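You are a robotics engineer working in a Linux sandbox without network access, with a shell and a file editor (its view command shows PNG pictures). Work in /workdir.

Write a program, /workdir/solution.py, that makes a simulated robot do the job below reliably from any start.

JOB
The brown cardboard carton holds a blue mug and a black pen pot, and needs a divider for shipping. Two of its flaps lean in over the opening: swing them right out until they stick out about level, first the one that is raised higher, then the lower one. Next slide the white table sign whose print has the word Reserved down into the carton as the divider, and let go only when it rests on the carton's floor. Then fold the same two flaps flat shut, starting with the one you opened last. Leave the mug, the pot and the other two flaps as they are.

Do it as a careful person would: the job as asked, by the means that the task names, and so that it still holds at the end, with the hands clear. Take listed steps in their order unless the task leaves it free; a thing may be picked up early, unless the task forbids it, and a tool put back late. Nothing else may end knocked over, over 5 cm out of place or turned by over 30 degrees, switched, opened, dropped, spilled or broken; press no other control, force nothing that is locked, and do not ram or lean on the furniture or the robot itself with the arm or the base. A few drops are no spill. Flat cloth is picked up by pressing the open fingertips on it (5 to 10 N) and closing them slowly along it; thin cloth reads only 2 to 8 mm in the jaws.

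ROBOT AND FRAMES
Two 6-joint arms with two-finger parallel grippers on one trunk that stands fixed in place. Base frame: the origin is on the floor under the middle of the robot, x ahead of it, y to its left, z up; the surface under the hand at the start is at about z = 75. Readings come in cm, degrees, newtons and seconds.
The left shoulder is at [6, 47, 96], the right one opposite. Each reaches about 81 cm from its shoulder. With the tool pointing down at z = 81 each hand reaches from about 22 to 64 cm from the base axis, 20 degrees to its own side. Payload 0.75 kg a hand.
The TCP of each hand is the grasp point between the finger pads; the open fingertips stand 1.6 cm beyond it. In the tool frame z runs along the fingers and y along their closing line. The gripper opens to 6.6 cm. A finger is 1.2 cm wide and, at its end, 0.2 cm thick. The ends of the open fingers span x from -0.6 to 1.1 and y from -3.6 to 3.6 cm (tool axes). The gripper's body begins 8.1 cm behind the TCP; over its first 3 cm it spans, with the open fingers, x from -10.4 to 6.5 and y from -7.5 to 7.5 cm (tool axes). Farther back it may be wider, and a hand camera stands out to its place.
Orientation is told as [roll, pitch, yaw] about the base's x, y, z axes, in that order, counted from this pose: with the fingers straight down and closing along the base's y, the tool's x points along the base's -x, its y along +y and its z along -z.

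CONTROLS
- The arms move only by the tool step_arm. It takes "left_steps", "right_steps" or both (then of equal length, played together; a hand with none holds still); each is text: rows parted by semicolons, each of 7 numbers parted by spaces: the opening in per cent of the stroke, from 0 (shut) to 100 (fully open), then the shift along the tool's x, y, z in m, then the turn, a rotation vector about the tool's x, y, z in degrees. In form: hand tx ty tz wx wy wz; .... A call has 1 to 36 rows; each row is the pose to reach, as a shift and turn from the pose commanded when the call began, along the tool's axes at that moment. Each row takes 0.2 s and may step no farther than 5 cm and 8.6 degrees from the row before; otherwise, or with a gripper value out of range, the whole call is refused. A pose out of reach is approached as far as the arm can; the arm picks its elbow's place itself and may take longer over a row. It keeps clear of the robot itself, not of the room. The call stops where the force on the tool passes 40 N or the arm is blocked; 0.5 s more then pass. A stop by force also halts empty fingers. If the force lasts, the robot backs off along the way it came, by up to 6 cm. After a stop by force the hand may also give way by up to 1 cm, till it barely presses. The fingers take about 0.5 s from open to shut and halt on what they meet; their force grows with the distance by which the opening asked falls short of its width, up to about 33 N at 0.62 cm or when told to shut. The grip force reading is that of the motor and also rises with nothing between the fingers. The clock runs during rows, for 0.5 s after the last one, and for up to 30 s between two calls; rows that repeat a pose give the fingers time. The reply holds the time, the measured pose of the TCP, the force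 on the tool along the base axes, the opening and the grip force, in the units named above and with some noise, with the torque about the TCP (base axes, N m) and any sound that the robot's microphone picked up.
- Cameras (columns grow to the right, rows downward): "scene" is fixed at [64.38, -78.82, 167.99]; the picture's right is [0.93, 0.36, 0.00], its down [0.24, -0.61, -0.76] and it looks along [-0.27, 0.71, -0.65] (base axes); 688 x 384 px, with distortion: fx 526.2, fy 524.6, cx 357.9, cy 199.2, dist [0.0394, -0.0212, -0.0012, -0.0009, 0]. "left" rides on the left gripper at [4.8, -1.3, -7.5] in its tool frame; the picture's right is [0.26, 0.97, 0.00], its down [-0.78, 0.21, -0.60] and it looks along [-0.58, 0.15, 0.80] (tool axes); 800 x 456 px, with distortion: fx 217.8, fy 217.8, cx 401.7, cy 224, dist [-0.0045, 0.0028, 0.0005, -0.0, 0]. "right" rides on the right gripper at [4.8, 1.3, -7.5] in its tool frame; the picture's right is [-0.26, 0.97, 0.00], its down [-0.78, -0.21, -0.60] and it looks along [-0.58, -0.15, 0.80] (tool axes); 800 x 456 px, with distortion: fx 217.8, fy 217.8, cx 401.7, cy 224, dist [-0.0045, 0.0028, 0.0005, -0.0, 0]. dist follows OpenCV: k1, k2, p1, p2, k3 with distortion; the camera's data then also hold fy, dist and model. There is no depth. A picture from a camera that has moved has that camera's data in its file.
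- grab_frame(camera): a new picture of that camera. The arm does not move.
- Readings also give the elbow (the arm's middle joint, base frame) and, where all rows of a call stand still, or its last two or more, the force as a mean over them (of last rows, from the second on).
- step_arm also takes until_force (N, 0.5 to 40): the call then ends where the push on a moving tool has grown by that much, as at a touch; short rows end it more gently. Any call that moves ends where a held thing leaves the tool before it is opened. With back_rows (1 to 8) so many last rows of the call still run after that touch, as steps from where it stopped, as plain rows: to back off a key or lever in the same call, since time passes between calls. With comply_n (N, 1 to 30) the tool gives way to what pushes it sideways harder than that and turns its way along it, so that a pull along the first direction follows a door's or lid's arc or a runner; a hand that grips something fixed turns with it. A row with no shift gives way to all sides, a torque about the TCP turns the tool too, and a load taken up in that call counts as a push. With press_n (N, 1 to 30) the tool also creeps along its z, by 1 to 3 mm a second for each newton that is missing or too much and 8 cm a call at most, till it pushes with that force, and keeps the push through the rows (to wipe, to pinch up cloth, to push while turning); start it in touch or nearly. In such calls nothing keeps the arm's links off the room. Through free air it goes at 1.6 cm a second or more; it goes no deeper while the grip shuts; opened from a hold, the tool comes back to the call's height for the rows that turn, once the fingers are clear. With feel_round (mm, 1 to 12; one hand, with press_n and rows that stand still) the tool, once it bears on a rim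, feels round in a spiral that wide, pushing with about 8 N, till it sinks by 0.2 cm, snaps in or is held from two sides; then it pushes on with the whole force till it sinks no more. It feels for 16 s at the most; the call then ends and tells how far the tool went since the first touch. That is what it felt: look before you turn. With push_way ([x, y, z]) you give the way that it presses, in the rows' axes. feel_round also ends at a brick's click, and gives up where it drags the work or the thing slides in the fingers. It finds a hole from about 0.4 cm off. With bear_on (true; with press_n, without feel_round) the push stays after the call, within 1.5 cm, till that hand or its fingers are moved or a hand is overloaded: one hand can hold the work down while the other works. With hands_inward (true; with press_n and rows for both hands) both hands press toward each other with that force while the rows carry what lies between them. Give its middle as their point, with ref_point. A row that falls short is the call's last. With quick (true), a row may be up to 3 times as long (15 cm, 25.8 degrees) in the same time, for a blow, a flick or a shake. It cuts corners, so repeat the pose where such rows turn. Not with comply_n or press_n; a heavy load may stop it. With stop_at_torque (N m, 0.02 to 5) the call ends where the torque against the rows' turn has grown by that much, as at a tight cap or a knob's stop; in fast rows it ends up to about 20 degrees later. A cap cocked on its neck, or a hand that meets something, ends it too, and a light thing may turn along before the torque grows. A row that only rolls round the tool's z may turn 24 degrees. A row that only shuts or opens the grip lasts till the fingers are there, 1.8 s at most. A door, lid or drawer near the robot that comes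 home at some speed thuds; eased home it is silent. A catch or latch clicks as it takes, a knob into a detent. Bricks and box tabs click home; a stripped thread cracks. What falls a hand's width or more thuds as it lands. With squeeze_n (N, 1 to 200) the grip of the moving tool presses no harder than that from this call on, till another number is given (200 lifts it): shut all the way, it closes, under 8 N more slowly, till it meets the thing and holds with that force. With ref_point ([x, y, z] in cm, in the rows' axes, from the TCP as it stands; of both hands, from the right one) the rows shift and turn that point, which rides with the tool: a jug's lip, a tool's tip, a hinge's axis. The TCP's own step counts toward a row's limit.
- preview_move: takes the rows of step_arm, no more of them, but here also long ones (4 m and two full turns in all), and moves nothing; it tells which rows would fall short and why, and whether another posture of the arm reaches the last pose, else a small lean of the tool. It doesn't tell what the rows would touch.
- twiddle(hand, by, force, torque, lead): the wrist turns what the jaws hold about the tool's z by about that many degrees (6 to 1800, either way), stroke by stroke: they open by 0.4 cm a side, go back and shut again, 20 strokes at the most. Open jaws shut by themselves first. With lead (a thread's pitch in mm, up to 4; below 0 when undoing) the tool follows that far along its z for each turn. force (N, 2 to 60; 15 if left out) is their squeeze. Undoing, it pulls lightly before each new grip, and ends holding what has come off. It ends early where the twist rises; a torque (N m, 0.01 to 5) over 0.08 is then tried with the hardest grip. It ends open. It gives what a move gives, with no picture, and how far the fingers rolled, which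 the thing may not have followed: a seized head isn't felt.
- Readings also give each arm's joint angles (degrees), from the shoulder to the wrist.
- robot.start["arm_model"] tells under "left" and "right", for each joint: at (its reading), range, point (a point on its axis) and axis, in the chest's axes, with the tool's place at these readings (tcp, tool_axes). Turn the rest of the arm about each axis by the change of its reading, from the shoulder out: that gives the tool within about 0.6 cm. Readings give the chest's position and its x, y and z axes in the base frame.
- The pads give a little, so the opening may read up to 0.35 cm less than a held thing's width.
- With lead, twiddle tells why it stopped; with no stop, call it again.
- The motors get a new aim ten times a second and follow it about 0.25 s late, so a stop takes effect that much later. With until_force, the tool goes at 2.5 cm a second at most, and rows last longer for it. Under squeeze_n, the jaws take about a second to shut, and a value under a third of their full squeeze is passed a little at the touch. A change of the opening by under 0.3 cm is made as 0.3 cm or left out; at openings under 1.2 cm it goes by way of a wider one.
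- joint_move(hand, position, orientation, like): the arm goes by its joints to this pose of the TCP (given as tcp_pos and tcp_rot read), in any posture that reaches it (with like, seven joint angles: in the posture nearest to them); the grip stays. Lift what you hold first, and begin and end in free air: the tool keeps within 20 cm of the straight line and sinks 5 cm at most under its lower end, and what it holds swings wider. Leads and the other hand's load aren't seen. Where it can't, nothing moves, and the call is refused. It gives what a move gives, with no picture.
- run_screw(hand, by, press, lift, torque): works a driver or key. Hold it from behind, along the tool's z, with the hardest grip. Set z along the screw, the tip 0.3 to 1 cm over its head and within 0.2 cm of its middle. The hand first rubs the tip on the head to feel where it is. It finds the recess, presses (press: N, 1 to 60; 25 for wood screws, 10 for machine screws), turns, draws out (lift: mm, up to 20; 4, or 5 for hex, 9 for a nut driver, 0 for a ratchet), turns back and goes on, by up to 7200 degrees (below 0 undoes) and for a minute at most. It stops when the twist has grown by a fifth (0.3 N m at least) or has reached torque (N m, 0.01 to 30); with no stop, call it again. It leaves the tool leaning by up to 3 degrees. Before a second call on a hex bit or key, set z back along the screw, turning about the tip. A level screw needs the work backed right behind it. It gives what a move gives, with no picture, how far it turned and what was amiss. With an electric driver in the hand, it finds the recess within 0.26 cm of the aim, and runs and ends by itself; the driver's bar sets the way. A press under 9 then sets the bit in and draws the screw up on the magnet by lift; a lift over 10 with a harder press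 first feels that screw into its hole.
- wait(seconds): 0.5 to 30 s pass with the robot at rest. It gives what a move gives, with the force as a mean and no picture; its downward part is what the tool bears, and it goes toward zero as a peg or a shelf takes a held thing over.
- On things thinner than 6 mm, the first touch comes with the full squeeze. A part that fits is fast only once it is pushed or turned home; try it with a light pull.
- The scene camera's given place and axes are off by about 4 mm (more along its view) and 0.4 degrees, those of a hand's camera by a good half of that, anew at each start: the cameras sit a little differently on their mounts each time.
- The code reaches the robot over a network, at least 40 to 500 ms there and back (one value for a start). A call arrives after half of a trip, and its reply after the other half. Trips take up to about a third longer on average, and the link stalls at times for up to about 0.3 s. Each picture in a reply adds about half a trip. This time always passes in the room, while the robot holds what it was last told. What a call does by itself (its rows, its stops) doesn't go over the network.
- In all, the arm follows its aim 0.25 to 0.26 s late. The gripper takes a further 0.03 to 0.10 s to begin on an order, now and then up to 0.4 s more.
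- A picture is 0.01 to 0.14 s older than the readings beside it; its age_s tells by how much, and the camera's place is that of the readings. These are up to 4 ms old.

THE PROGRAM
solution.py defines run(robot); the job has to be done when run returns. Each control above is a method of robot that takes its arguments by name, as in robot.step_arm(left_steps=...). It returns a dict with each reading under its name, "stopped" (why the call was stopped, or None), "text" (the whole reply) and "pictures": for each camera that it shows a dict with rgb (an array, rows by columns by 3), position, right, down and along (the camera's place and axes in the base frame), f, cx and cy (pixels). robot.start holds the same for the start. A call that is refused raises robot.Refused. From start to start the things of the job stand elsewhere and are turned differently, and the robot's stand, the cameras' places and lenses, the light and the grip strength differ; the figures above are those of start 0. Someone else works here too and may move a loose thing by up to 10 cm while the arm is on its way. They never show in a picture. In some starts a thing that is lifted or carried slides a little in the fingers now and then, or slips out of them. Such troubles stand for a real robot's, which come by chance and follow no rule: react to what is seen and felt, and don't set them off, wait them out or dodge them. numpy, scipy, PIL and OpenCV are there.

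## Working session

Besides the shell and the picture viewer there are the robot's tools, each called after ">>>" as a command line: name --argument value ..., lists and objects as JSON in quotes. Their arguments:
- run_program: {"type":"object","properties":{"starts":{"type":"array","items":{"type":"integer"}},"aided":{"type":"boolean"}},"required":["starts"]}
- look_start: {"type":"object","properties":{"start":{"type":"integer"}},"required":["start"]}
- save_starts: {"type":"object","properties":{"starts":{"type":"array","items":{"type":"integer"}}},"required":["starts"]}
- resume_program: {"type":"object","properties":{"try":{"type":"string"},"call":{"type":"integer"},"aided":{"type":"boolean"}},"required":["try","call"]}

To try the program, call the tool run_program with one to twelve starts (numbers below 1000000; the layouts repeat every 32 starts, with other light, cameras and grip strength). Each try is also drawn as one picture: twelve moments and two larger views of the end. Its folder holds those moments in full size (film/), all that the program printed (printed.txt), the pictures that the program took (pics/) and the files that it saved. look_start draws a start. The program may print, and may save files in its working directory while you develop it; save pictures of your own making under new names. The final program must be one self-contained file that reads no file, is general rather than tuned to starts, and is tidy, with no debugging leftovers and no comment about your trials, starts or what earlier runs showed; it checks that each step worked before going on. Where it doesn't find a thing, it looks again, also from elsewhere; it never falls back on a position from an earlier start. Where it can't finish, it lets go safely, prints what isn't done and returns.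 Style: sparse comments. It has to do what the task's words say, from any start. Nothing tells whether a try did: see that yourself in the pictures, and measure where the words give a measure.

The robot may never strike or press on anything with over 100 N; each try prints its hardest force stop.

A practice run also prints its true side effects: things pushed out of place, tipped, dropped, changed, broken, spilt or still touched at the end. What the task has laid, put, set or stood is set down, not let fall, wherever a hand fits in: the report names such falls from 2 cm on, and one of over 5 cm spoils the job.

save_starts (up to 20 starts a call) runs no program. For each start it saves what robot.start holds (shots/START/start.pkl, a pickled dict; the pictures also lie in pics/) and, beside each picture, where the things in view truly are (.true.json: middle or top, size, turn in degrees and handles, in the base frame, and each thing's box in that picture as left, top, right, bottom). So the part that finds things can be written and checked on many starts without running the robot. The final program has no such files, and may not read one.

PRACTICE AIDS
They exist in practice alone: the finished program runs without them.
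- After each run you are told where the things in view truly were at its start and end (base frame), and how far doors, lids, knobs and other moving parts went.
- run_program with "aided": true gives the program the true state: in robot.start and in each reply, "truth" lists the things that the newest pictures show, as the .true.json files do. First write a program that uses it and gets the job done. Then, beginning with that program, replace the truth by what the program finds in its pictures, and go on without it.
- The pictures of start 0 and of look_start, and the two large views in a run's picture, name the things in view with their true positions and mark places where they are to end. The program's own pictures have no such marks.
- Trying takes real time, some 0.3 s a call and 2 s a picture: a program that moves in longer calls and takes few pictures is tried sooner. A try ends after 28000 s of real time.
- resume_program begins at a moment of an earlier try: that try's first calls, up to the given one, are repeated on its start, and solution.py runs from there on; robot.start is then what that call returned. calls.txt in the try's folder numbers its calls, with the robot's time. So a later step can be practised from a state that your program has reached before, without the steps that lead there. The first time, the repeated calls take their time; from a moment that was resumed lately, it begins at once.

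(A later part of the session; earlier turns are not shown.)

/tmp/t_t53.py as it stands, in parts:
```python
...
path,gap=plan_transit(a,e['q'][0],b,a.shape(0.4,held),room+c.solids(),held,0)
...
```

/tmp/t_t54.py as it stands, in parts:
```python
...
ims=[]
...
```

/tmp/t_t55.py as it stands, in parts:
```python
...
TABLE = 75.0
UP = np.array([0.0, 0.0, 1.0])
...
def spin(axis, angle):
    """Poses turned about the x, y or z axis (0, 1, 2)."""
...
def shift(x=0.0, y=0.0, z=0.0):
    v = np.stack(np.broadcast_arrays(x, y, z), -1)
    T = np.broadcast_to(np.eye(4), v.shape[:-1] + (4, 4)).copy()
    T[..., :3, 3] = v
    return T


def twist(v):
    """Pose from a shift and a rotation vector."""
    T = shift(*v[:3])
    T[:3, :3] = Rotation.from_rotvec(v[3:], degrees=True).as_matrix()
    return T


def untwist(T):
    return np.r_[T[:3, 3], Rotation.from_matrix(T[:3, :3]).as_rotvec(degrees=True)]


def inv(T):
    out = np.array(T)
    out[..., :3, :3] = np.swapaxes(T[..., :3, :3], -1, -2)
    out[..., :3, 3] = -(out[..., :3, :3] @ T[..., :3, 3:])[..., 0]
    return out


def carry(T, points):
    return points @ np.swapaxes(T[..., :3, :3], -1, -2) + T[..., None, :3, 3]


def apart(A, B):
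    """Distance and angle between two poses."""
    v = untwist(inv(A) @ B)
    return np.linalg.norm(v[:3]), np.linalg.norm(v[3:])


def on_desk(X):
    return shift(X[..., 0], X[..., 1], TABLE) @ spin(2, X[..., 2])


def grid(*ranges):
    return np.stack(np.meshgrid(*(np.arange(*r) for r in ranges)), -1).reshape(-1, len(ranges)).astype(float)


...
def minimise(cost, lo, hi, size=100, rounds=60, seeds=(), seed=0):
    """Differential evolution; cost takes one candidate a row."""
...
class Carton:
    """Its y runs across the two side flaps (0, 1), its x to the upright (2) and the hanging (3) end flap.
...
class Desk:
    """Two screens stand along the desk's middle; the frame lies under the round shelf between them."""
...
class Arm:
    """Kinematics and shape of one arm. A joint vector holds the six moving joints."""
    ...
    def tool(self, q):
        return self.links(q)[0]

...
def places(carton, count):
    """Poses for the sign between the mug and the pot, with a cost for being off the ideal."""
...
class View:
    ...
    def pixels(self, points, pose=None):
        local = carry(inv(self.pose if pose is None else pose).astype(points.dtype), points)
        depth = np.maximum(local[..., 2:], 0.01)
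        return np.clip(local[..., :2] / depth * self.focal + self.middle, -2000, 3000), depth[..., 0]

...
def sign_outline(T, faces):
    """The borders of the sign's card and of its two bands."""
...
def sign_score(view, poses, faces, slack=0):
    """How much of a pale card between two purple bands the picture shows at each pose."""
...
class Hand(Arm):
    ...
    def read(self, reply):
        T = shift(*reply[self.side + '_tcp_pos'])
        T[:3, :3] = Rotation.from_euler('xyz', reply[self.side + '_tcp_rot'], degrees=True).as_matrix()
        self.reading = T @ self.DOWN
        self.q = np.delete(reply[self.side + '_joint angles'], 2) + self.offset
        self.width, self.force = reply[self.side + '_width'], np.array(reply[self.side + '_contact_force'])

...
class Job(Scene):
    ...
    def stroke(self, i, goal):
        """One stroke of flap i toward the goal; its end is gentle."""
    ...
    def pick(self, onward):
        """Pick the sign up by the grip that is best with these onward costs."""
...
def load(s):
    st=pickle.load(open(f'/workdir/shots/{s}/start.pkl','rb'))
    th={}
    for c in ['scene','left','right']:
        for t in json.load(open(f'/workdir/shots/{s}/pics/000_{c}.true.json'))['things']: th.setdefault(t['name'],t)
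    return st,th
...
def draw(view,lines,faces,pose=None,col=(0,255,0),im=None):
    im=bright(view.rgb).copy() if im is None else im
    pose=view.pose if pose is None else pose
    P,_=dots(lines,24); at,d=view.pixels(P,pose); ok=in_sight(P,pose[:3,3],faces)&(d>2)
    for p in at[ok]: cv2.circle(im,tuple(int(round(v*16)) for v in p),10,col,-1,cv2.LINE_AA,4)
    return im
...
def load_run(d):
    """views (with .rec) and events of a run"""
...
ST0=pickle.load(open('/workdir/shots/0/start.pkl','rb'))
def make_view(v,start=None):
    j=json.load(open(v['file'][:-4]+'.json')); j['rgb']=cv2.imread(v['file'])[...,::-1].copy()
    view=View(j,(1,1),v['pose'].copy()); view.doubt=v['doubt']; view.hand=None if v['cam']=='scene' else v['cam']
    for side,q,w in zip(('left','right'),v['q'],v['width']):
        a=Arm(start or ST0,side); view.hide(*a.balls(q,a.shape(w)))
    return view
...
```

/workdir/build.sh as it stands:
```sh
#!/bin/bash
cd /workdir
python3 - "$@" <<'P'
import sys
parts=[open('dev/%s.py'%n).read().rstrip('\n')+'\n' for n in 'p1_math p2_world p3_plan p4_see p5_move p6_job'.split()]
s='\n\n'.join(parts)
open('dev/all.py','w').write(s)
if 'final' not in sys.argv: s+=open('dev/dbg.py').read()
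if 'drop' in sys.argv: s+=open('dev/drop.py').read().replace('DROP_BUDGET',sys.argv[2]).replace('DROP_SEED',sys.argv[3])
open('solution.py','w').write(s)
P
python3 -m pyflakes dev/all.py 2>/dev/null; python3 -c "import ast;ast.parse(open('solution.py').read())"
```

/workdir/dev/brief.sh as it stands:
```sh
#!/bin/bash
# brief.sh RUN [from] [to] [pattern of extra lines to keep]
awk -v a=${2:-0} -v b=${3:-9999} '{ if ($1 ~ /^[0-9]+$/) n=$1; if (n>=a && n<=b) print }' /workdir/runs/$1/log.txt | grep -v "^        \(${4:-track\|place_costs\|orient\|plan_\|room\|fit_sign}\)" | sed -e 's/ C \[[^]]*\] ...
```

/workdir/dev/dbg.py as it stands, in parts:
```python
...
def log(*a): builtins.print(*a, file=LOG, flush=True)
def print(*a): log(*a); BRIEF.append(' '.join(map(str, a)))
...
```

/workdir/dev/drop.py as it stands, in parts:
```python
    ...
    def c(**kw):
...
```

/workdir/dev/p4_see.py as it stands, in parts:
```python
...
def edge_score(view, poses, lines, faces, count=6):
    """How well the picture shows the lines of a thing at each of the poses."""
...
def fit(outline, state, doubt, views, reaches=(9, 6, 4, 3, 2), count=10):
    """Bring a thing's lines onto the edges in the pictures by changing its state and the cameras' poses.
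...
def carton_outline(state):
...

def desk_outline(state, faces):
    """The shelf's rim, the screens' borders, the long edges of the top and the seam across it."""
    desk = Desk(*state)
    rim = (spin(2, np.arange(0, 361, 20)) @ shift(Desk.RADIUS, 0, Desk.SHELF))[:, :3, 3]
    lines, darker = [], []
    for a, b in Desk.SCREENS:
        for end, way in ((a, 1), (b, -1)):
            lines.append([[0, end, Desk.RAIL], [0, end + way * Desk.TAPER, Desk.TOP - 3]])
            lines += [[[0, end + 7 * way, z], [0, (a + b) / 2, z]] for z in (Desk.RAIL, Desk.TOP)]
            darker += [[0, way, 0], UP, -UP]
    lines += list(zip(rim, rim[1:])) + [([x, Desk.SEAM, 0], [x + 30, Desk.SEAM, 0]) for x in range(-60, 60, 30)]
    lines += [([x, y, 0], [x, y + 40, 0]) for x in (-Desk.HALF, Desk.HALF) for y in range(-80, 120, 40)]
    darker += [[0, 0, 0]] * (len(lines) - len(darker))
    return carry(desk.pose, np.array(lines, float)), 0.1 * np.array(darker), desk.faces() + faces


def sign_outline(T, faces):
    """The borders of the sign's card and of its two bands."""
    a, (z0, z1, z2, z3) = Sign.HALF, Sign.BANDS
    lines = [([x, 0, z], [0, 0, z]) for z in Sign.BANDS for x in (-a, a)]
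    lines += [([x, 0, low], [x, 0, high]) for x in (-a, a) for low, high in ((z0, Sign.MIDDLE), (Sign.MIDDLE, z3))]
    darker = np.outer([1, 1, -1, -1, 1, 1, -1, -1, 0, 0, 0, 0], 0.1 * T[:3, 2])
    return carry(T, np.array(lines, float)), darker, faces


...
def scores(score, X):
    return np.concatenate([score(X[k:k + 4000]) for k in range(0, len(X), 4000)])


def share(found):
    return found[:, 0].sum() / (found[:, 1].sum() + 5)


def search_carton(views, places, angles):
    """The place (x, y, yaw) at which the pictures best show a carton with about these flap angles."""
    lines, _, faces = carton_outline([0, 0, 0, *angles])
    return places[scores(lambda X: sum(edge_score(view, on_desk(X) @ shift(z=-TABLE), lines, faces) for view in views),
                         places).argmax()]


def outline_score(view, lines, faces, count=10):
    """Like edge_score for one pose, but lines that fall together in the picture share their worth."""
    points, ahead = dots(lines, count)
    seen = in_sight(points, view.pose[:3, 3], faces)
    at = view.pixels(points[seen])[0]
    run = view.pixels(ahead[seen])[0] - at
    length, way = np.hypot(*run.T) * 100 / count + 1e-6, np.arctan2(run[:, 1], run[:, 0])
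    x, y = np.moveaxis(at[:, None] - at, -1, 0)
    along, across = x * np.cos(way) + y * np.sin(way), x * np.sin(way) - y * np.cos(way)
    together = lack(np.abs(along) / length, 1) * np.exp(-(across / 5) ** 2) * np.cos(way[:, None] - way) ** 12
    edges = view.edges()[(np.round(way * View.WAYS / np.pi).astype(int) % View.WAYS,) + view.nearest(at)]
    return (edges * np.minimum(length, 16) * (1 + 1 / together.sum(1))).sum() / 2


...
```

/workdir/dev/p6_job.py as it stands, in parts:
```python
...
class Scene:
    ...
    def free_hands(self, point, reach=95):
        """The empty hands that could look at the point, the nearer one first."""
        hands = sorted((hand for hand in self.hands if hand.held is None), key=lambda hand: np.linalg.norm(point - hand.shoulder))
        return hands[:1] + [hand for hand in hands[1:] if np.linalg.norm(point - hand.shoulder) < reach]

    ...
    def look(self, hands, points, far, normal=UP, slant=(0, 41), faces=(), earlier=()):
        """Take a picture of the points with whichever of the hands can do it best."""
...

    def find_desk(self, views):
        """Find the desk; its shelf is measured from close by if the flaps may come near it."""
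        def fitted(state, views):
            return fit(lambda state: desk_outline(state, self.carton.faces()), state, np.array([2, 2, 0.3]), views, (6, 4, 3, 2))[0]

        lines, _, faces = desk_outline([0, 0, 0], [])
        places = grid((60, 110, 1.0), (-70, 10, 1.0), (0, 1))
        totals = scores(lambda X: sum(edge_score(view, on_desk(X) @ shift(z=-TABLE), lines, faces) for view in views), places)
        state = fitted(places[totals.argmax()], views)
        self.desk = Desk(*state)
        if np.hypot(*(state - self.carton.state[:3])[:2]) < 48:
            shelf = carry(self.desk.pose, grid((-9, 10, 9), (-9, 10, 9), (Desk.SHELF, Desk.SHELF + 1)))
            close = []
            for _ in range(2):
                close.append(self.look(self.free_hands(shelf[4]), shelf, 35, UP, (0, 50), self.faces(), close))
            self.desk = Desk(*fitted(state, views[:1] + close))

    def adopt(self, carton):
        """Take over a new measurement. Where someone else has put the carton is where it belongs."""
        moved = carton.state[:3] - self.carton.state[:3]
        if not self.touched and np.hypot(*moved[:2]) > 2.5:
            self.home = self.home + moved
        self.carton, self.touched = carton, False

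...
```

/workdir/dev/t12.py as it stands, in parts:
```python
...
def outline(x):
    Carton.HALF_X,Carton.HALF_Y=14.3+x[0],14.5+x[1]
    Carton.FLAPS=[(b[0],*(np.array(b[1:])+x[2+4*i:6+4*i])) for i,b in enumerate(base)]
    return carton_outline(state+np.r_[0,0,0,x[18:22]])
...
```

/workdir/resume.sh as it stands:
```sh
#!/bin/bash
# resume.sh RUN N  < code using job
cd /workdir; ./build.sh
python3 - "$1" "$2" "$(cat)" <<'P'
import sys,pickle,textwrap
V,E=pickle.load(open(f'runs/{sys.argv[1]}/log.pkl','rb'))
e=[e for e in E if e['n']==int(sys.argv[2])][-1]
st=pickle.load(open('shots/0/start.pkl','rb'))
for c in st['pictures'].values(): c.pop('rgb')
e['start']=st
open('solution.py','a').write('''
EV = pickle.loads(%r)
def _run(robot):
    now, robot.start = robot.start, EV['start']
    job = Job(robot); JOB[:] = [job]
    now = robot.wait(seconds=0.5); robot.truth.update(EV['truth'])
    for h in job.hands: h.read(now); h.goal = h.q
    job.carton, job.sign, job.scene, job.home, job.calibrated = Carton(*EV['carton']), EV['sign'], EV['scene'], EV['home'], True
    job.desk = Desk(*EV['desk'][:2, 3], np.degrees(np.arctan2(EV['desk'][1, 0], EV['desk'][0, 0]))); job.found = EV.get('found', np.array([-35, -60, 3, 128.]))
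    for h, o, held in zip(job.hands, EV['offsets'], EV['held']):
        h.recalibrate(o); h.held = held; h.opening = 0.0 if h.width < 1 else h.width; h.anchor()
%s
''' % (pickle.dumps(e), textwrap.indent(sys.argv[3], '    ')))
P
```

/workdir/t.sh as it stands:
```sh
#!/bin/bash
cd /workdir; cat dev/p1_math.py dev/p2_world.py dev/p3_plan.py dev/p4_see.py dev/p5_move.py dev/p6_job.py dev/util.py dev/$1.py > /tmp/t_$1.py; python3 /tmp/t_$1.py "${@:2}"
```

```bash
cd /workdir && python3 - <<'E'
s=open('dev/p4_see.py').read()
old=s[s.index("def desk_outline"):s.index("def sign_outline")]
new='''def shelf_outline(state, faces):
    desk = Desk(*state)
    rim = (desk.pose @ spin(2, np.arange(0, 361, 20)) @ shift(Desk.RADIUS, 0, Desk.SHELF))[:, :3, 3]
    return np.stack([rim[:-1], rim[1:]], 1), 0 * rim[1:], desk.faces() + faces


def desk_outline(state, faces):
    """The screens' borders, the long edges of the top, the seam across it and the shelf's rim."""
    lines, darker = [], []
    for a, b in Desk.SCREENS:
        for end, way in ((a, 1), (b, -1)):
            lines.append([[0, end, Desk.RAIL], [0, end + way * Desk.TAPER, Desk.TOP - 3]])
            lines += [[[0, end + 7 * way, z], [0, (a + b) / 2, z]] for z in (Desk.RAIL, Desk.TOP)]
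            darker += [[0, way, 0], UP, -UP]
    lines += [([x, Desk.SEAM, 0], [x + 30, Desk.SEAM, 0]) for x in range(-60, 60, 30)]
    lines += [([x, y, 0], [x, y + 40, 0]) for x in (-Desk.HALF, Desk.HALF) for y in range(-80, 120, 40)]
    rim, _, faces = shelf_outline(state, faces)
    lines = np.vstack([carry(Desk(*state).pose, np.array(lines, float)), rim])
    return lines, 0.1 * np.pad(darker, ((0, len(lines) - len(darker)), (0, 0))), faces


'''
s=s.replace(old,new)
old=s[s.index("def search_carton"):s.index("def outline_score")]
new='''def search_place(views, places, lines, faces):
    """The place (x, y, yaw) at which the pictures best show the lines of a thing that is given at place zero."""
    totals = scores(lambda X: sum(edge_score(view, on_desk(X) @ shift(z=-TABLE), lines, faces) for view in views), places)
    return places[totals.argmax()]


def search_carton(views, places, angles):
    return search_place(views, places, *carton_outline([0, 0, 0, *angles])[::2])


def search_desk(views, places, outline, faces):
    """The desk's place by that outline, and the share of it that was found."""
    place = search_place(views, places, *outline([0, 0, 0], [])[::2])
    place, _, _, found = fit(lambda state: outline(state, faces), place, np.array([2, 2, 0.3]), views, (6, 4, 3, 2))
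    return place, share(found)


'''
s=s.replace(old,new)
open('dev/p4_see.py','w').write(s)
s=open('dev/p6_job.py').read()
old=s[s.index("    def find_desk"):s.index("    def adopt")]
new='''    def find_desk(self, views):
        """Find the desk, then measure its shelf from close by."""
        faces = self.carton.faces()
        place = search_desk(views, grid((60, 110, 1), (-70, 10, 1), (0, 1)), desk_outline, faces)[0]
        self.desk, close = Desk(*place), []
        shelf = carry(self.desk.pose, grid((-9, 10, 9), (-9, 10, 9), (Desk.SHELF, Desk.SHELF + 1)))
        for _ in range(2):
            close.append(self.look(self.free_hands(shelf[4]), shelf, 35, UP, (0, 50), self.faces(), close))
        place, found = search_desk(views[:1] + close, grid((-5, 5.1, 0.4), (-5, 5.1, 0.4), (0, 1)) + place, shelf_outline, faces)
        if found > 0.6:
            self.desk = Desk(*place)

'''
s=s.replace(old,new)
open('dev/p6_job.py','w').write(s)
E
cat > dev/t56.py <<'E'
for run in ['027_start109','025_start104','024_start97']:
    V,E=load_run(run)
    e=[e for e in E if e['name']=='find_desk'][0]; n0=[e for e in E if e['name']=='calibrate'][0]['n']; c=Carton(*e['carton'])
    close=[make_view(v) for v in V if n0<v['n']<=e['n']]
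    sc=make_view(V[1]); sc.pose=e['scene']; sc.doubt=np.repeat([0.35,0.7],3)
    p,f=search_desk([sc]+close, grid((60, 110, 1), (-70, 10, 1), (0, 1)), desk_outline, c.faces()); print(p,f,end=' ')
    print(*search_desk([sc]+close, grid((-5, 5.1, 0.4), (-5, 5.1, 0.4), (0, 1)) + p, shelf_outline, c.faces()), search_carton([sc],grid((28, 74, 2), (-56, 40, 2), (0, 360, 5)), Carton.LEANING), c.state[:3])
E
./t.sh t56; ./build.sh; cp -r dev dev_bak_028
```

```text
[ 75.7 -30.8  -0. ] 0.741559513057539 [ 75.8 -30.7  -0. ] 0.8126333795596019 [ 50. -18.  75.] [ 50.4 -17.2  72.3]
[ 69.4 -46.9  -0.3] 0.7616304155863175 [ 68.8 -46.9  -0.2] 0.7676995897458421 [ 50. -26. 225.] [ 49.6 -25.5 224.9]
[ 84.9 -21.7  -0.2] 0.8375295798428427 [ 85.2 -21.9  -0.2] 0.7728581419262549 [ 50. -18. 240.] [ 50.  -18.4 238.6]
```

```bash
cd /workdir && grep -n 'set_down\|thud\|stroke(' runs/024_start99/log.txt | cut -c1-60; N=$(grep 'set_down' runs/024_start99/log.txt | awk '{print $1}'); echo $N; ./resume.sh 024_start99 $N <<'E'
def patch(h):
    def send(commands, send=h.send):
        n = 1 if SLOW[0] else 28
        for k in range(0, len(commands), 3):
            r = send(commands[k:k+3])
            if r: return r
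            robot.grab_frame(camera='scene'); t = robot.truth
            log('  z %.1f' % h.tool(h.q)[2,3], [t['carton %s flap' % k]['now'] for k in ('near', 'far')])
    f = h.follow
    def follow(path, pace=3.0):
        if np.ndim(pace) and len(path) == 25: h.send = send
        r = f(path, pace); h.__dict__.pop('send', None); return r
    h.follow = follow
SLOW = [0]
for h in job.hands: patch(h)
job.stroke(1, Carton.SHUT)
E
```

```text
27:  49  153s stroke(0, 95)  C [ 39.9  -9.5 191.5  96.7 -60.
36:  63  194s stroke(1, 95)  C [ 39.9  -9.5 191.4  98.5  97.
55: 103  286s set_down()  C [ 39.9  -9.5 191.4  98.5  97.1  
62:!! 112 step_arm ['heard: thud']
65: 120  344s stroke(1, -92)  C [ 40.   -9.8 191.4  97.8 -89
71:!! 130 step_arm ['heard: thud']
74: 138  399s stroke(0, -92)  C [ 40.3  -9.7 191.4 -90.2 -90
103
```

>>> resume_program --try "024_start99" --call 103 --aided true

```text
start 99: the program ran to its end; ended at 364 s after 54 calls; force stops 0; side effects: none; picture: runs/029_start99/film.png
truly, at the start (base frame, cm): carton near flap middle [37.7, 0.7, 94.0], turned to -35.1 degrees (shut -90.0, open 104.0); carton far flap middle [41.5, -17.7, 91.9], turned to -60.2 degrees (shut -90.0, open 72.0); table sign middle [46.9, 37.9, 80.4], turned -124.0 degrees; carton top [39.8, -9.5, 75.4], turned -168.0 degrees; carton wall flap middle [25.6, -12.5, 96.6], turned to 3.0 degrees (shut -90.0, open 3.0); pen pot middle [30.5, -11.4, 80.3], turned -168.0 degrees; open carton middle [39.8, -9.5, 82.0], turned -168.0 degrees; mug middle [49.5, -9.3, 80.1], turned -78.0 degrees; carton room flap middle [58.6, -5.6, 85.0], turned to 128.2 degrees (shut -90.0, open 128.0)
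truly, at the end (base frame, cm): carton near flap middle [35.5, 11.1, 87.4], turned to 99.1 degrees (shut -90.0, open 104.0); carton far flap middle [41.3, -16.9, 88.5], turned to -90.0 degrees (shut -90.0, open 72.0); table sign middle [39.1, -8.6, 80.8], turned 103.0 degrees; place card middle [35.0, -47.2, 75.1], turned -85.0 degrees; wet wipes pack middle [84.3, -40.5, 92.6]; carton wall flap middle [25.5, -12.5, 96.6], turned to 3.1 degrees (shut -90.0, open 3.0); open carton middle [39.8, -9.5, 82.0], turned -168.0 degrees; mug middle [49.5, -9.3, 80.1], turned -78.0 degrees; pen pot middle [30.5, -11.4, 80.3], turned -168.0 degrees; carton room flap middle [58.5, -5.6, 85.0], turned to 129.0 degrees (shut -90.0, open 128.0)
truly, parts that move: carton near flap turns from -90 (shut) to 104 (open) degrees: -35.1 at the start, -35.1 to 99.1 on the way, 99.1 at the end; carton far flap turns from -90 (shut) to 72 (open) degrees: -60.2 at the start, -90 to 96.4 on the way, -90 at the end; carton wall flap turns from -90 (shut) to 3 (open) degrees: 3 at the start, 3 to 3.1 on the way, 3.1 at the end; carton room flap turns from -90 (shut) to 128 (open) degrees: 128.2 at the start, 128.2 to 129 on the way, 129 at the end; right cable flap turns from 0 (shut) to 100 (open) degrees: -0 at the start, -0 to -0 on the way, -0 at the end
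f1>-90 | 54 calls 363 s, 188 MB, cpu 15 s
```

```bash
cd /workdir && cat $(ls -d runs/*_start99 | tail -1)/log.txt | cut -c1-100 | tr '\n' ';'
```

```text
        plan_swing cost 0.4 right finger 1 to -92;        track_carton 1 views [ 40.   -9.3 191.3  98.5  96.3   4.1 127.5];        track_carton 2 views [ 40.1  -9.4 191.1  98.6  97.6   3.9 127.6];  z 91.0 [98.5, 91.7];  z 94.5 [98.5, 75.5];  z 97.6 [98.5, 57.8];  z 100.2 [98.6, 39.0];  z 101.9 [98.6, 21.4];  z 102.8 [98.6, 2.8];  z 103.0 [98.7, -14.8];  z 101.2 [98.7, -32.9];  z 99.2 [98.8, -50.4];  z 98.0 [98.8, -57.3];  z 95.0 [98.8, -74.5];  z 94.1 [98.8, -79.9];  z 93.9 [98.9, -81.2];  z 93.4 [98.9, -83.6];  z 92.9 [99.0, -86.5];  z 92.6 [99.0, -88.3];!! 43 step_arm ['heard: thud'];  z 92.2 [99.0, -90.0];  z 92.1 [99.1, -90.0];        track_carton 3 views [ 40.   -9.7 191.3  98.4 -89.5   4.2 127.9];  54  363s see_carton(1,)  C [ 40.   -9.7 191.3  98.4 -89.5   4.2 127.9] dC [ 0.2 -0.2 -0.4] true [9;  54  363s stroke(1, -92)  C [ 40.   -9.7 191.3  98.4 -89.5   4.2 127.9] dC [ 0.2 -0.2 -0.4] true [9;
```

```bash
cd /workdir && cat > dev/t57.py <<'E'
n=0
for d in sorted(glob.glob('runs/01[5-9]*')+glob.glob('runs/02[0-8]*')):
    try: V,E=pickle.load(open(d+'/log.pkl','rb'))
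    except Exception: continue
    if not any(e['name']=='calibrate' for e in E): continue
    n+=1
    first=min([e['n'] for e in E if e['name']=='take']+[9999]); S=[v['truth']['table sign']['centre'] for v in V if v['n']<first-3 and 'table sign' in v['truth']]
    firstc=min([e['n'] for e in E if e['name'] in('stroke','slide')]+[9999]); C=[v['truth']['carton near flap']['pivot'] for v in V if v['n']<firstc-14 and 'carton near flap' in v['truth']]
    ds=np.ptp(S,axis=0).max() if S else 0; dc=np.ptp(C,axis=0).max() if C else 0
    held=[]
    for a,b in zip(E,E[1:]):
        for ha,hb in zip(a['held'],b['held']):
            if ha is not None and hb is not None and b['name']=='see_held': held.append(apart(ha,hb))
    h=np.max(held,0) if held else [0,0]
    if ds>0.5 or dc>0.7 or h[0]>2 or h[1]>5: print(d[5:],'sign %.1f carton %.1f held %.1f %.1f'%(ds,dc,*h))
print(n)
E
./t.sh t57
```

```text
015_start12 sign 0.0 carton 0.0 held 3.2 1.4
017_start24 sign 0.0 carton 0.0 held 3.4 1.0
018_start38 sign 0.0 carton 0.0 held 2.5 3.4
019_start34 sign 0.0 carton 0.0 held 1.1 10.4
019_start37 sign 0.0 carton 0.0 held 1.0 7.2
019_start48 sign 0.0 carton 0.0 held 2.0 6.9
021_start61 sign 0.0 carton 0.0 held 3.2 5.9
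021_start91 sign 0.0 carton 0.0 held 2.3 1.9
022_start61 sign 0.0 carton 0.0 held 2.1 2.7
024_start99 sign 0.0 carton 0.0 held 2.9 1.6
025_start102 sign 0.0 carton 0.0 held 0.8 5.1
026_start108 sign 0.0 carton 0.0 held 4.1 4.7
028_start121 sign 0.0 carton 0.0 held 2.0 3.5
70
```

```bash
cd /workdir && for r in 024_start99 026_start108 019_start34 028_start121; do echo $r; grep -E ' (take|pick|see_held|hand_over|set_down)\(' runs/$r/log.txt | sed -e 's/ C \[.*dS/ dS/' -e 's/ \[[0-9]*s [0-9]*MB\]//' | cut -c1-90; done
```

```text
024_start99
  74  228s take()  dS [ 0.2  0.9 -0. ] yaw -0 tilt 0/0
  77  232s pick()  dS [0.  1.2 0. ] yaw -0 tilt 1/0
  85  248s see_held()  dS [ 1.4  3.8 -0.9] yaw 1 tilt 2/0
 103  286s set_down()  dS [ 1.1 -2.3 -0.4] yaw 0 tilt 0/0
026_start108
  82  257s take()  dS [-0.2 -0.4 -0. ] yaw -1 tilt 0/0
  85  261s pick()  dS [-0.1 -0.2  1.6] yaw -1 tilt 0/7
  91  284s see_held()  dS [-0.7 -0.2 -0.3] yaw 0 tilt 14/14
  98  302s take()  dS [-0.8 -0.3 -0.4] yaw -1 tilt 14/14
 100  306s hand_over()  dS [-0.3 -0.2 -0.2] yaw -1 tilt 14/14
 104  316s see_held()  dS [-0.6 -0.2  0. ] yaw -0 tilt 14/13
 124  358s set_down()  dS [-0.5 -0.4 -0.4] yaw -0 tilt 0/0
019_start34
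  94  289s take()  dS [-0.3  0.2 -0. ] yaw 0 tilt 0/0 [15s]
  97  292s pick()  dS [-0.2  0.5  0. ] yaw 1 tilt 1/1 [19s]
 103  310s see_held()  dS [-0.4 -0.1  0.4] yaw 1 tilt 12/11 [12s]
 109  325s take()  dS [0.2 0.1 0.7] yaw 2 tilt 12/12 [17s]
 111  328s hand_over()  dS [-0.4 -0.1  0.8] yaw 1 tilt 12/11 [46s]
 116  339s see_held()  dS [-0.4 -0.   0.6] yaw 1 tilt 10/11 [15s]
 131  370s set_down()  dS [-0.4 -0.2 -0.4] yaw 1 tilt 0/0 [26s]
028_start121
  81  239s take()  dS [-0.8  0.1 -0. ] yaw -1 tilt 0/0
  84  242s pick()  dS [-1.   0.1  0.1] yaw -1 tilt 0/0
  92  258s see_held()  dS [-1.4 -0.8  1.1] yaw -3 tilt 3/1
 107  291s set_down()  dS [-1.9  0.3 -0.4] yaw -3 tilt 0/0
```

```bash
cd /workdir && dev/brief.sh 024_start99 77 85 'track' | cut -c1-150; cat > dev/t58.py <<'E'
run=sys.argv[1]; n=int(sys.argv[2])
V,E=load_run(run); k=[i for i,e in enumerate(E) if e['n']==n and e['name']=='see_held'][0]; e=E[k]; c=Carton(*e['carton']); d=Desk(*e['desk'][:2,3],0); faces=c.faces()+d.faces()
vs=[v for v in V if E[k-1]['n']<v['n']<=n]; ims=[]
for v in vs[-4:]:
    w=make_view(v); im=draw(w,sign_outline(e['sign'],faces)[0],faces,col=(0,0,255)); im=draw(w,sign_outline(v['sign'],faces)[0],faces,im=im); im[w.free==0]//=2
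    at=w.pixels(carry(v['sign'],np.array([[0,0,5.]])))[0][0].astype(int); x=np.clip(at[0]-150,0,w.size[0]-300); y=np.clip(at[1]-90,0,w.size[1]-180)
    ims.append(cv2.resize(im[y:y+180,x:x+300],(750,450),interpolation=cv2.INTER_CUBIC))
while len(ims)<4: ims.append(0*ims[0])
cv2.imwrite('/tmp/m.png',np.vstack([np.hstack(ims[:2]),np.hstack(ims[2:])]))
E
./t.sh t58 024_start99 85
```

```text
  77  232s pick()  dC [ 0.1 -0.  -0.3] true [98.3, 96.3, 3.0, 128.4] dS [0.  1.2 0. ] yaw -0 tilt 1/0
        place_costs left 0.4
        fit_sign [48.2 40.9 77.4  2.   0.2 55.9] share 0.67 left [0.6 0.4 0.5 1.2 1.1 1. ]
        fit_sign [48.6 41.4 77.3  1.1  1.7 57.5] share 0.72 left [0.6 0.4 0.4 1.2 0.9 0.8]
  85  248s see_held()  dC [ 0.1 -0.  -0.3] true [98.3, 96.3, 3.0, 128.4] dS [ 1.4  3.8 -0.9] yaw 1 tilt 2/0
        place_costs left 1.8
        place_costs left 1.7
        edge_aside 0.40 0.38
```

View /tmp/m.png

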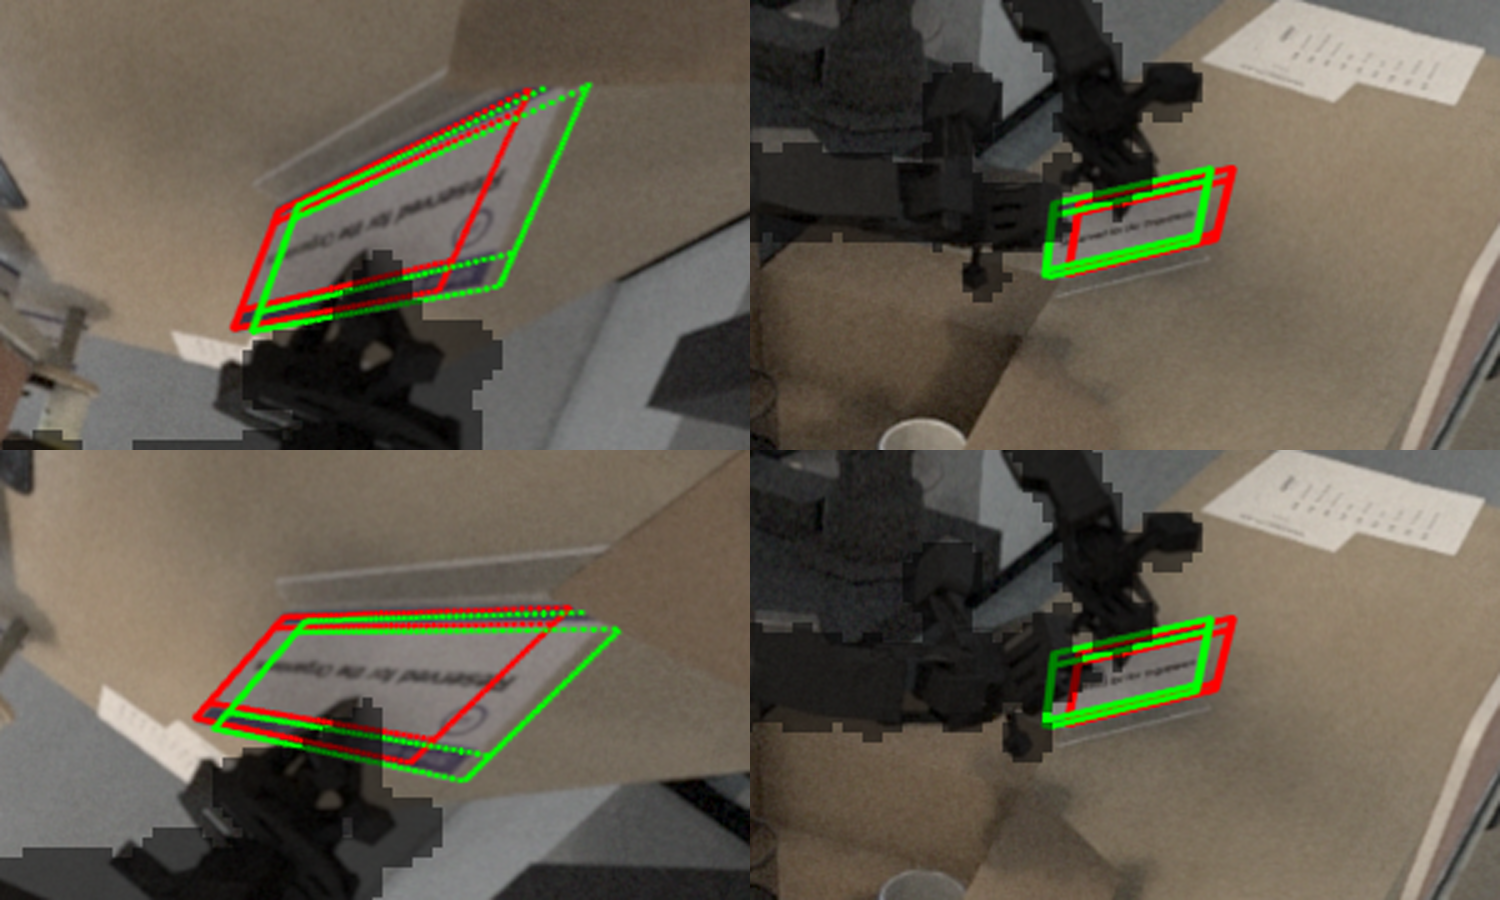

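```bash
cd /workdir && cat > dev/t59.py <<'E'
def multi(views, T, doubt, faces, rest=np.eye(4)):
    loose = np.flatnonzero(np.asarray(doubt) > 0.5)
    span = 2.0 * np.asarray(doubt)[loose]
    def poses(X):
        V = np.zeros((len(X), 6)); V[:, loose] = X
        return T @ shift(*V[:, :3].T) @ spin(2, V[:, 5]) @ spin(1, V[:, 4]) @ spin(0, V[:, 3])
    def cost(X): return 0.3 * ((X / span) ** 2).sum(1) - sum(sign_score(view, poses(X) @ rest, faces, 1) for view in views)
    start = poses(minimise(cost, -span, span, 60, 25, 0 * span)[0][None])[0]
    helpful = [view for view in views if sign_score(view, start[None] @ rest, faces, 2)[0] > 0.8]
    if not helpful: return None
    out=[]
    for s0 in (start, T, start@shift(1.5), start@shift(-1.5)):
        state, left, cameras, found = fit(lambda v: sign_outline(T @ twist(v) @ rest, faces), untwist(inv(T) @ s0), np.asarray(doubt, float), helpful, (5, 4, 3, 2))
        out.append((T@twist(state)@rest, found, left, state))
    return out
R=[]
for d in sorted(glob.glob('runs/019*')+glob.glob('runs/02[24-8]*')):
    run=os.path.basename(d); V,E=load_run(run)
    for k,e in enumerate(E):
        if e['name']!='see_held' or e['sign'] is None: continue
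        c=Carton(*e['carton']); faces=c.faces()+Desk(*e['desk'][:2,3],0).faces()
        vs=[v for v in V if E[k-1]['n']<v['n']<=e['n']]
        if len(vs)<2 or vs[-1]['cam']!='scene': continue
        hs=[v for v in vs if v['cam']!='scene']; T=hs[0]['sign']; g=e['truth']['table sign']['centre']
        t=e['truth']; a,b=np.array(t['carton near flap']['pivot']),np.array(t['carton far flap']['pivot']); g=g+np.r_[c.state[:2]-((a+b)/2)[:2],0]
        doubt=1.5 if len(hs)==1 else 4.0
        out=multi([make_view(v) for v in hs+vs[-1:]],T,(doubt, 0.45, 1.5, 1.5, 5.5 + doubt, 1.5),faces)
        if out is None: continue
        err=lambda S: (carry(S,np.array([[0,0,5.4]]))[0]-g)@T[:3,:3]
        R.append((run,e['n'],len(hs),err(T),[(err(o[0]),o[1],o[2],o[3]) for o in out]))
pickle.dump(R,open('/tmp/held.pkl','wb')); print(len(R))
E
OMP_NUM_THREADS=1 timeout 560 ./t.sh t59; cat > /tmp/a.py <<'E'
import pickle,numpy as np
np.set_printoptions(precision=1,suppress=True,linewidth=200)
R=pickle.load(open('/tmp/held.pkl','rb'))
def rep(name,pick):
    e=np.array([pick(r) for r in R]); a=np.abs(e); print(name,'rms',np.sqrt((e**2).mean(0)).round(2).tolist(),'max',a.max(0),'n>1.3',(a[:,0]>1.3).sum())
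rep('prior',lambda r:r[3]); rep('now',lambda r:r[4][0][0])
for w in ([1,0],[2,-1],[1,-1]):
    for n in (2,4): rep('%s %d'%(w,n),lambda r:max(r[4][:n],key=lambda o:(o[1]@w).sum())[0])
for r in R:
    if abs(r[4][0][0][0])>1.1: print(r[0],r[1],r[2],'prior',r[3][0].round(1),[(float(o[0][0].round(1)),o[1].sum(0).round().astype(int).tolist()) for o in r[4]])
E
python3 /tmp/a.py
```

```text
76
prior rms [0.5, 0.39, 0.7] max [1.3 1.1 3.4] n>1.3 0
now rms [0.97, 0.28, 0.48] max [6.6 1.  2.5] n>1.3 2
[1, 0] 2 rms [0.86, 0.27, 0.47] max [6.6 0.8 2.5] n>1.3 1
[1, 0] 4 rms [0.78, 0.26, 0.45] max [4.9 0.7 2.1] n>1.3 4
[2, -1] 2 rms [0.86, 0.27, 0.47] max [6.6 0.8 2.5] n>1.3 1
[2, -1] 4 rms [0.72, 0.26, 0.47] max [4.9 0.7 2.6] n>1.3 3
[1, -1] 2 rms [0.86, 0.27, 0.47] max [6.6 0.8 2.5] n>1.3 1
[1, -1] 4 rms [0.74, 0.26, 0.47] max [4.9 0.7 2.6] n>1.3 4
024_start99 85 2 prior 1.0 [(4.0, [69, 103]), (0.1, [83, 107]), (5.1, [69, 101]), (1.4, [94, 107])]
027_start115 112 3 prior 0.2 [(-6.6, [92, 135]), (0.2, [54, 126]), (-4.9, [106, 139]), (-7.8, [86, 133])]
```

```bash
cd /workdir && dev/brief.sh 027_start115 92 135 'track' | sed 's/dC.*true \[[^]]*\]//' | cut -c1-150; ./t.sh t58 027_start115 112
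```

```text
  97  304s take()   dS [ 0.7  0.7 -0. ] yaw -0 tilt 0/0
 100  311s pick()   dS [0.2 0.8 0. ] yaw -0 tilt 1/1
        place_costs left 3.2
        fit_sign [ 56.6  32.2  77.4   1.1   0.6 108.8] share 0.00 left [1.5 0.5 1.5 1.5 7.  1.5]
        fit_sign [ 58.4  28.   78.1   1.3  -0.2 108.1] share 0.65 left [0.5 0.4 0.4 1.2 1.1 1.3]
        fit_sign [ 59.1  25.4  78.8  -1.8   1.6 108.4] share 0.41 left [0.4 0.3 0.4 1.4 0.8 1.4]
 112  334s see_held()   dS [-0.1  0.8 -0.8] yaw 1 tilt 1/0
        place_costs left 3.2
        place_costs left 3.5
        edge_aside 0.00 1.09
 132  375s set_down()   dS [ 0.9  0.7 -0.4] yaw -1 tilt 0/0
        plan_swing cost 0.3 left finger 1 to 65
        plan_swing cost 0.7 right finger 0 to 65
        room_needed [0. 0.]
        plan_swing cost 0.9 right finger 0 to -92
```

View /tmp/m.png

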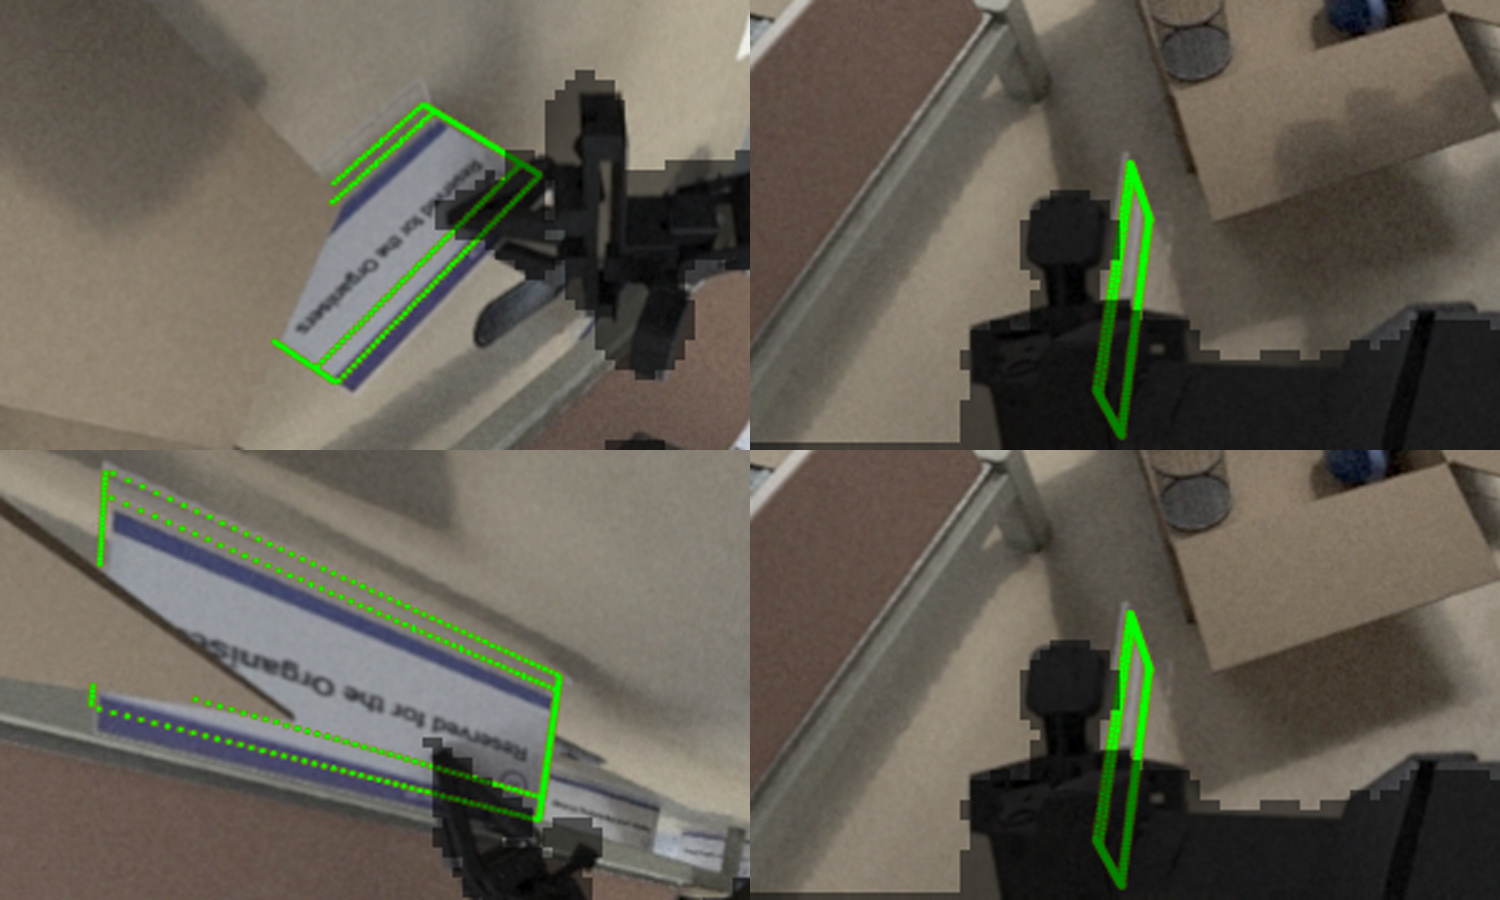

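```bash
cd /workdir && cat > dev/t59.py <<'E'
def multi(views, T, doubt, faces, rest=np.eye(4)):
    loose = np.flatnonzero(np.asarray(doubt) > 0.5)
    span = 2.0 * np.asarray(doubt)[loose]
    def poses(X):
        V = np.zeros((len(X), 6)); V[:, loose] = X
        return T @ shift(*V[:, :3].T) @ spin(2, V[:, 5]) @ spin(1, V[:, 4]) @ spin(0, V[:, 3])
    def search(vs,slack):
        def cost(X): return 0.3 * ((X / span) ** 2).sum(1) - sum(sign_score(view, poses(X) @ rest, faces, slack) for view in vs)
        return poses(minimise(cost, -span, span, 60, 25, 0 * span)[0][None])[0]
    starts=[search(views,1),T,search(views,3),search(views[-2:-1],1)]
    helpful = [view for view in views if sign_score(view, np.array(starts) @ rest, faces, 2).max() > 0.8]
    if not helpful: return None
    out=[]
    for s0 in starts:
        state, left, cameras, found = fit(lambda v: sign_outline(T @ twist(v) @ rest, faces), untwist(inv(T) @ s0), np.asarray(doubt, float), helpful, (5, 4, 3, 2))
        out.append((T@twist(state)@rest, found, left, state/doubt))
    return out
R=[]
for d in sorted(glob.glob('runs/019*')+glob.glob('runs/02[24-8]*'))[int(sys.argv[1])::2]:
    run=os.path.basename(d); V,E=load_run(run)
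    for k,e in enumerate(E):
        if e['name']!='see_held' or e['sign'] is None: continue
        c=Carton(*e['carton']); faces=c.faces()+Desk(*e['desk'][:2,3],0).faces()
        vs=[v for v in V if E[k-1]['n']<v['n']<=e['n']]
        if len(vs)<2 or vs[-1]['cam']!='scene': continue
        hs=[v for v in vs if v['cam']!='scene']; T=hs[0]['sign']; g=e['truth']['table sign']['centre']; tilt=e['truth']['table sign']['tilt']
        t=e['truth']; a,b=np.array(t['carton near flap']['pivot']),np.array(t['carton far flap']['pivot']); g=g+np.r_[c.state[:2]-((a+b)/2)[:2],0]
        w=int(e['held'][0] is None); tool=Arm(ST0,('left','right')[w]).tool(hs[0]['q'][w]); P=shift(*(inv(T)@tool)[:3,3])
        err=lambda S: np.r_[(carry(S,np.array([[0,0,5.4]]))[0]-g)@T[:3,:3],np.degrees(np.arccos(min(1,S[2,2])))-tilt]
        W=[make_view(v) for v in hs+vs[-1:]]
        for m in range(1,len(hs)+1):
            out=multi(W[:m]+W[-1:],T@P,np.array((1.3, 0.45, 1.3, 1.5, 8, 1.5)),faces,inv(P))
            if out: R.append((run,e['n'],m,err(T),[(err(o[0]),o[1],o[2],o[3]) for o in out]))
pickle.dump(R,open('/tmp/held%s.pkl'%sys.argv[1],'wb')); print(len(R))
E
export OMP_NUM_THREADS=1; cp dev/t59.py dev/t59b.py; timeout 570 ./t.sh t59 0 & timeout 570 ./t.sh t59b 1; wait; cat > /tmp/a.py <<'E'
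import pickle,numpy as np
np.set_printoptions(precision=1,suppress=True,linewidth=200)
R=pickle.load(open('/tmp/held0.pkl','rb'))+pickle.load(open('/tmp/held1.pkl','rb'))
sh=lambda f:f[:,0].sum()/(f[:,1].sum()+5)
def rep(name,pick):
    o=[pick(r) for r in R]; e=np.array([x[0] for x in o]); s=np.array([sh(x[1]) for x in o]); a=np.abs(e); print(name,'rms',np.sqrt((e**2).mean(0)).round(2).tolist(),'max',a.max(0),'n>1.3',(a[:,0]>1.3).sum(),'good',(s>.7).sum(),a[s>.7].max(0))
for k in range(4): rep('only %d'%k,lambda r:r[4][k])
for pen in (0,3):
    for ks in ([0,1],[2,1],[3,1],[0,1,2,3]): rep('%s %s'%(pen,ks),lambda r:max([r[4][k] for k in ks],key=lambda o:(o[1]@[2,-1]).sum()-pen*(o[3]**2).sum()))
for r in R:
    if max(abs(o[0][0]) for o in r[4])>1.6: print(r[0],r[1],r[2],'prior',r[3][0].round(1),[(float(o[0][0].round(1)),o[1].sum(0).round().astype(int).tolist()) for o in r[4]])
E
python3 /tmp/a.py
```

```text
43
49
only 0 rms [0.66, 0.33, 0.5, 1.44] max [3.2 1.1 1.7 5.3] n>1.3 4 good 77 [2.7 0.8 1.1 3.5]
only 1 rms [0.42, 0.41, 0.81, 1.11] max [1.2 1.3 3.8 4.6] n>1.3 0 good 56 [1.2 0.8 0.7 1.9]
only 2 rms [0.73, 0.34, 0.49, 1.89] max [ 2.9  1.   2.  11.5] n>1.3 7 good 82 [2.9 1.  1.6 4.9]
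only 3 rms [0.72, 0.37, 0.63, 1.4] max [3.1 1.2 2.6 6.1] n>1.3 5 good 78 [3.1 1.  1.6 3.8]
0 [0, 1] rms [0.53, 0.32, 0.48, 1.33] max [2.7 1.  1.7 5.3] n>1.3 2 good 82 [2.7 0.8 1.1 2.8]
0 [2, 1] rms [0.6, 0.32, 0.5, 1.39] max [2.9 1.  2.  4.9] n>1.3 4 good 85 [2.9 1.  1.6 4.9]
0 [3, 1] rms [0.57, 0.37, 0.61, 1.33] max [2.4 1.3 3.1 6.1] n>1.3 3 good 85 [2.4 0.8 1.6 3.8]
0 [0, 1, 2, 3] rms [0.54, 0.31, 0.48, 1.32] max [2.7 1.  1.6 4.9] n>1.3 3 good 90 [2.7 1.  1.6 4.9]
3 [0, 1] rms [0.54, 0.32, 0.49, 1.31] max [2.7 1.  1.7 5.3] n>1.3 2 good 82 [2.7 0.8 1.1 2.6]
3 [2, 1] rms [0.58, 0.32, 0.5, 1.35] max [2.9 1.  2.  4.9] n>1.3 3 good 85 [2.9 0.8 1.6 4.9]
3 [3, 1] rms [0.57, 0.37, 0.61, 1.33] max [2.4 1.3 3.1 6.1] n>1.3 3 good 85 [2.4 0.8 1.6 3.8]
3 [0, 1, 2, 3] rms [0.5, 0.31, 0.48, 1.25] max [2.7 1.2 1.7 4.9] n>1.3 1 good 90 [2.7 0.8 1.6 4.9]
027_start109 172 1 prior 1.1 [(0.3, [68, 71]), (0.5, [59, 73]), (2.6, [59, 80]), (0.3, [68, 71])]
022_start61 148 1 prior -0.4 [(0.8, [62, 68]), (-0.3, [49, 71]), (-0.5, [68, 72]), (-2.0, [66, 76])]
024_start97 160 1 prior -0.3 [(1.9, [53, 73]), (-0.3, [24, 77]), (0.9, [62, 75]), (2.4, [42, 73])]
024_start99 85 1 prior 1.0 [(3.2, [46, 65]), (0.7, [51, 65]), (1.9, [56, 64]), (3.1, [50, 64])]
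024_start99 85 2 prior 1.0 [(2.7, [94, 108]), (0.5, [83, 111]), (2.9, [92, 107]), (2.4, [91, 107])]
027_start115 112 3 prior 0.2 [(0.3, [92, 93]), (0.2, [38, 88]), (2.5, [75, 88]), (0.3, [92, 94])]
027_start119 90 1 prior 0.4 [(1.7, [41, 51]), (-0.2, [49, 50]), (2.0, [40, 51]), (-0.2, [49, 50])]
```

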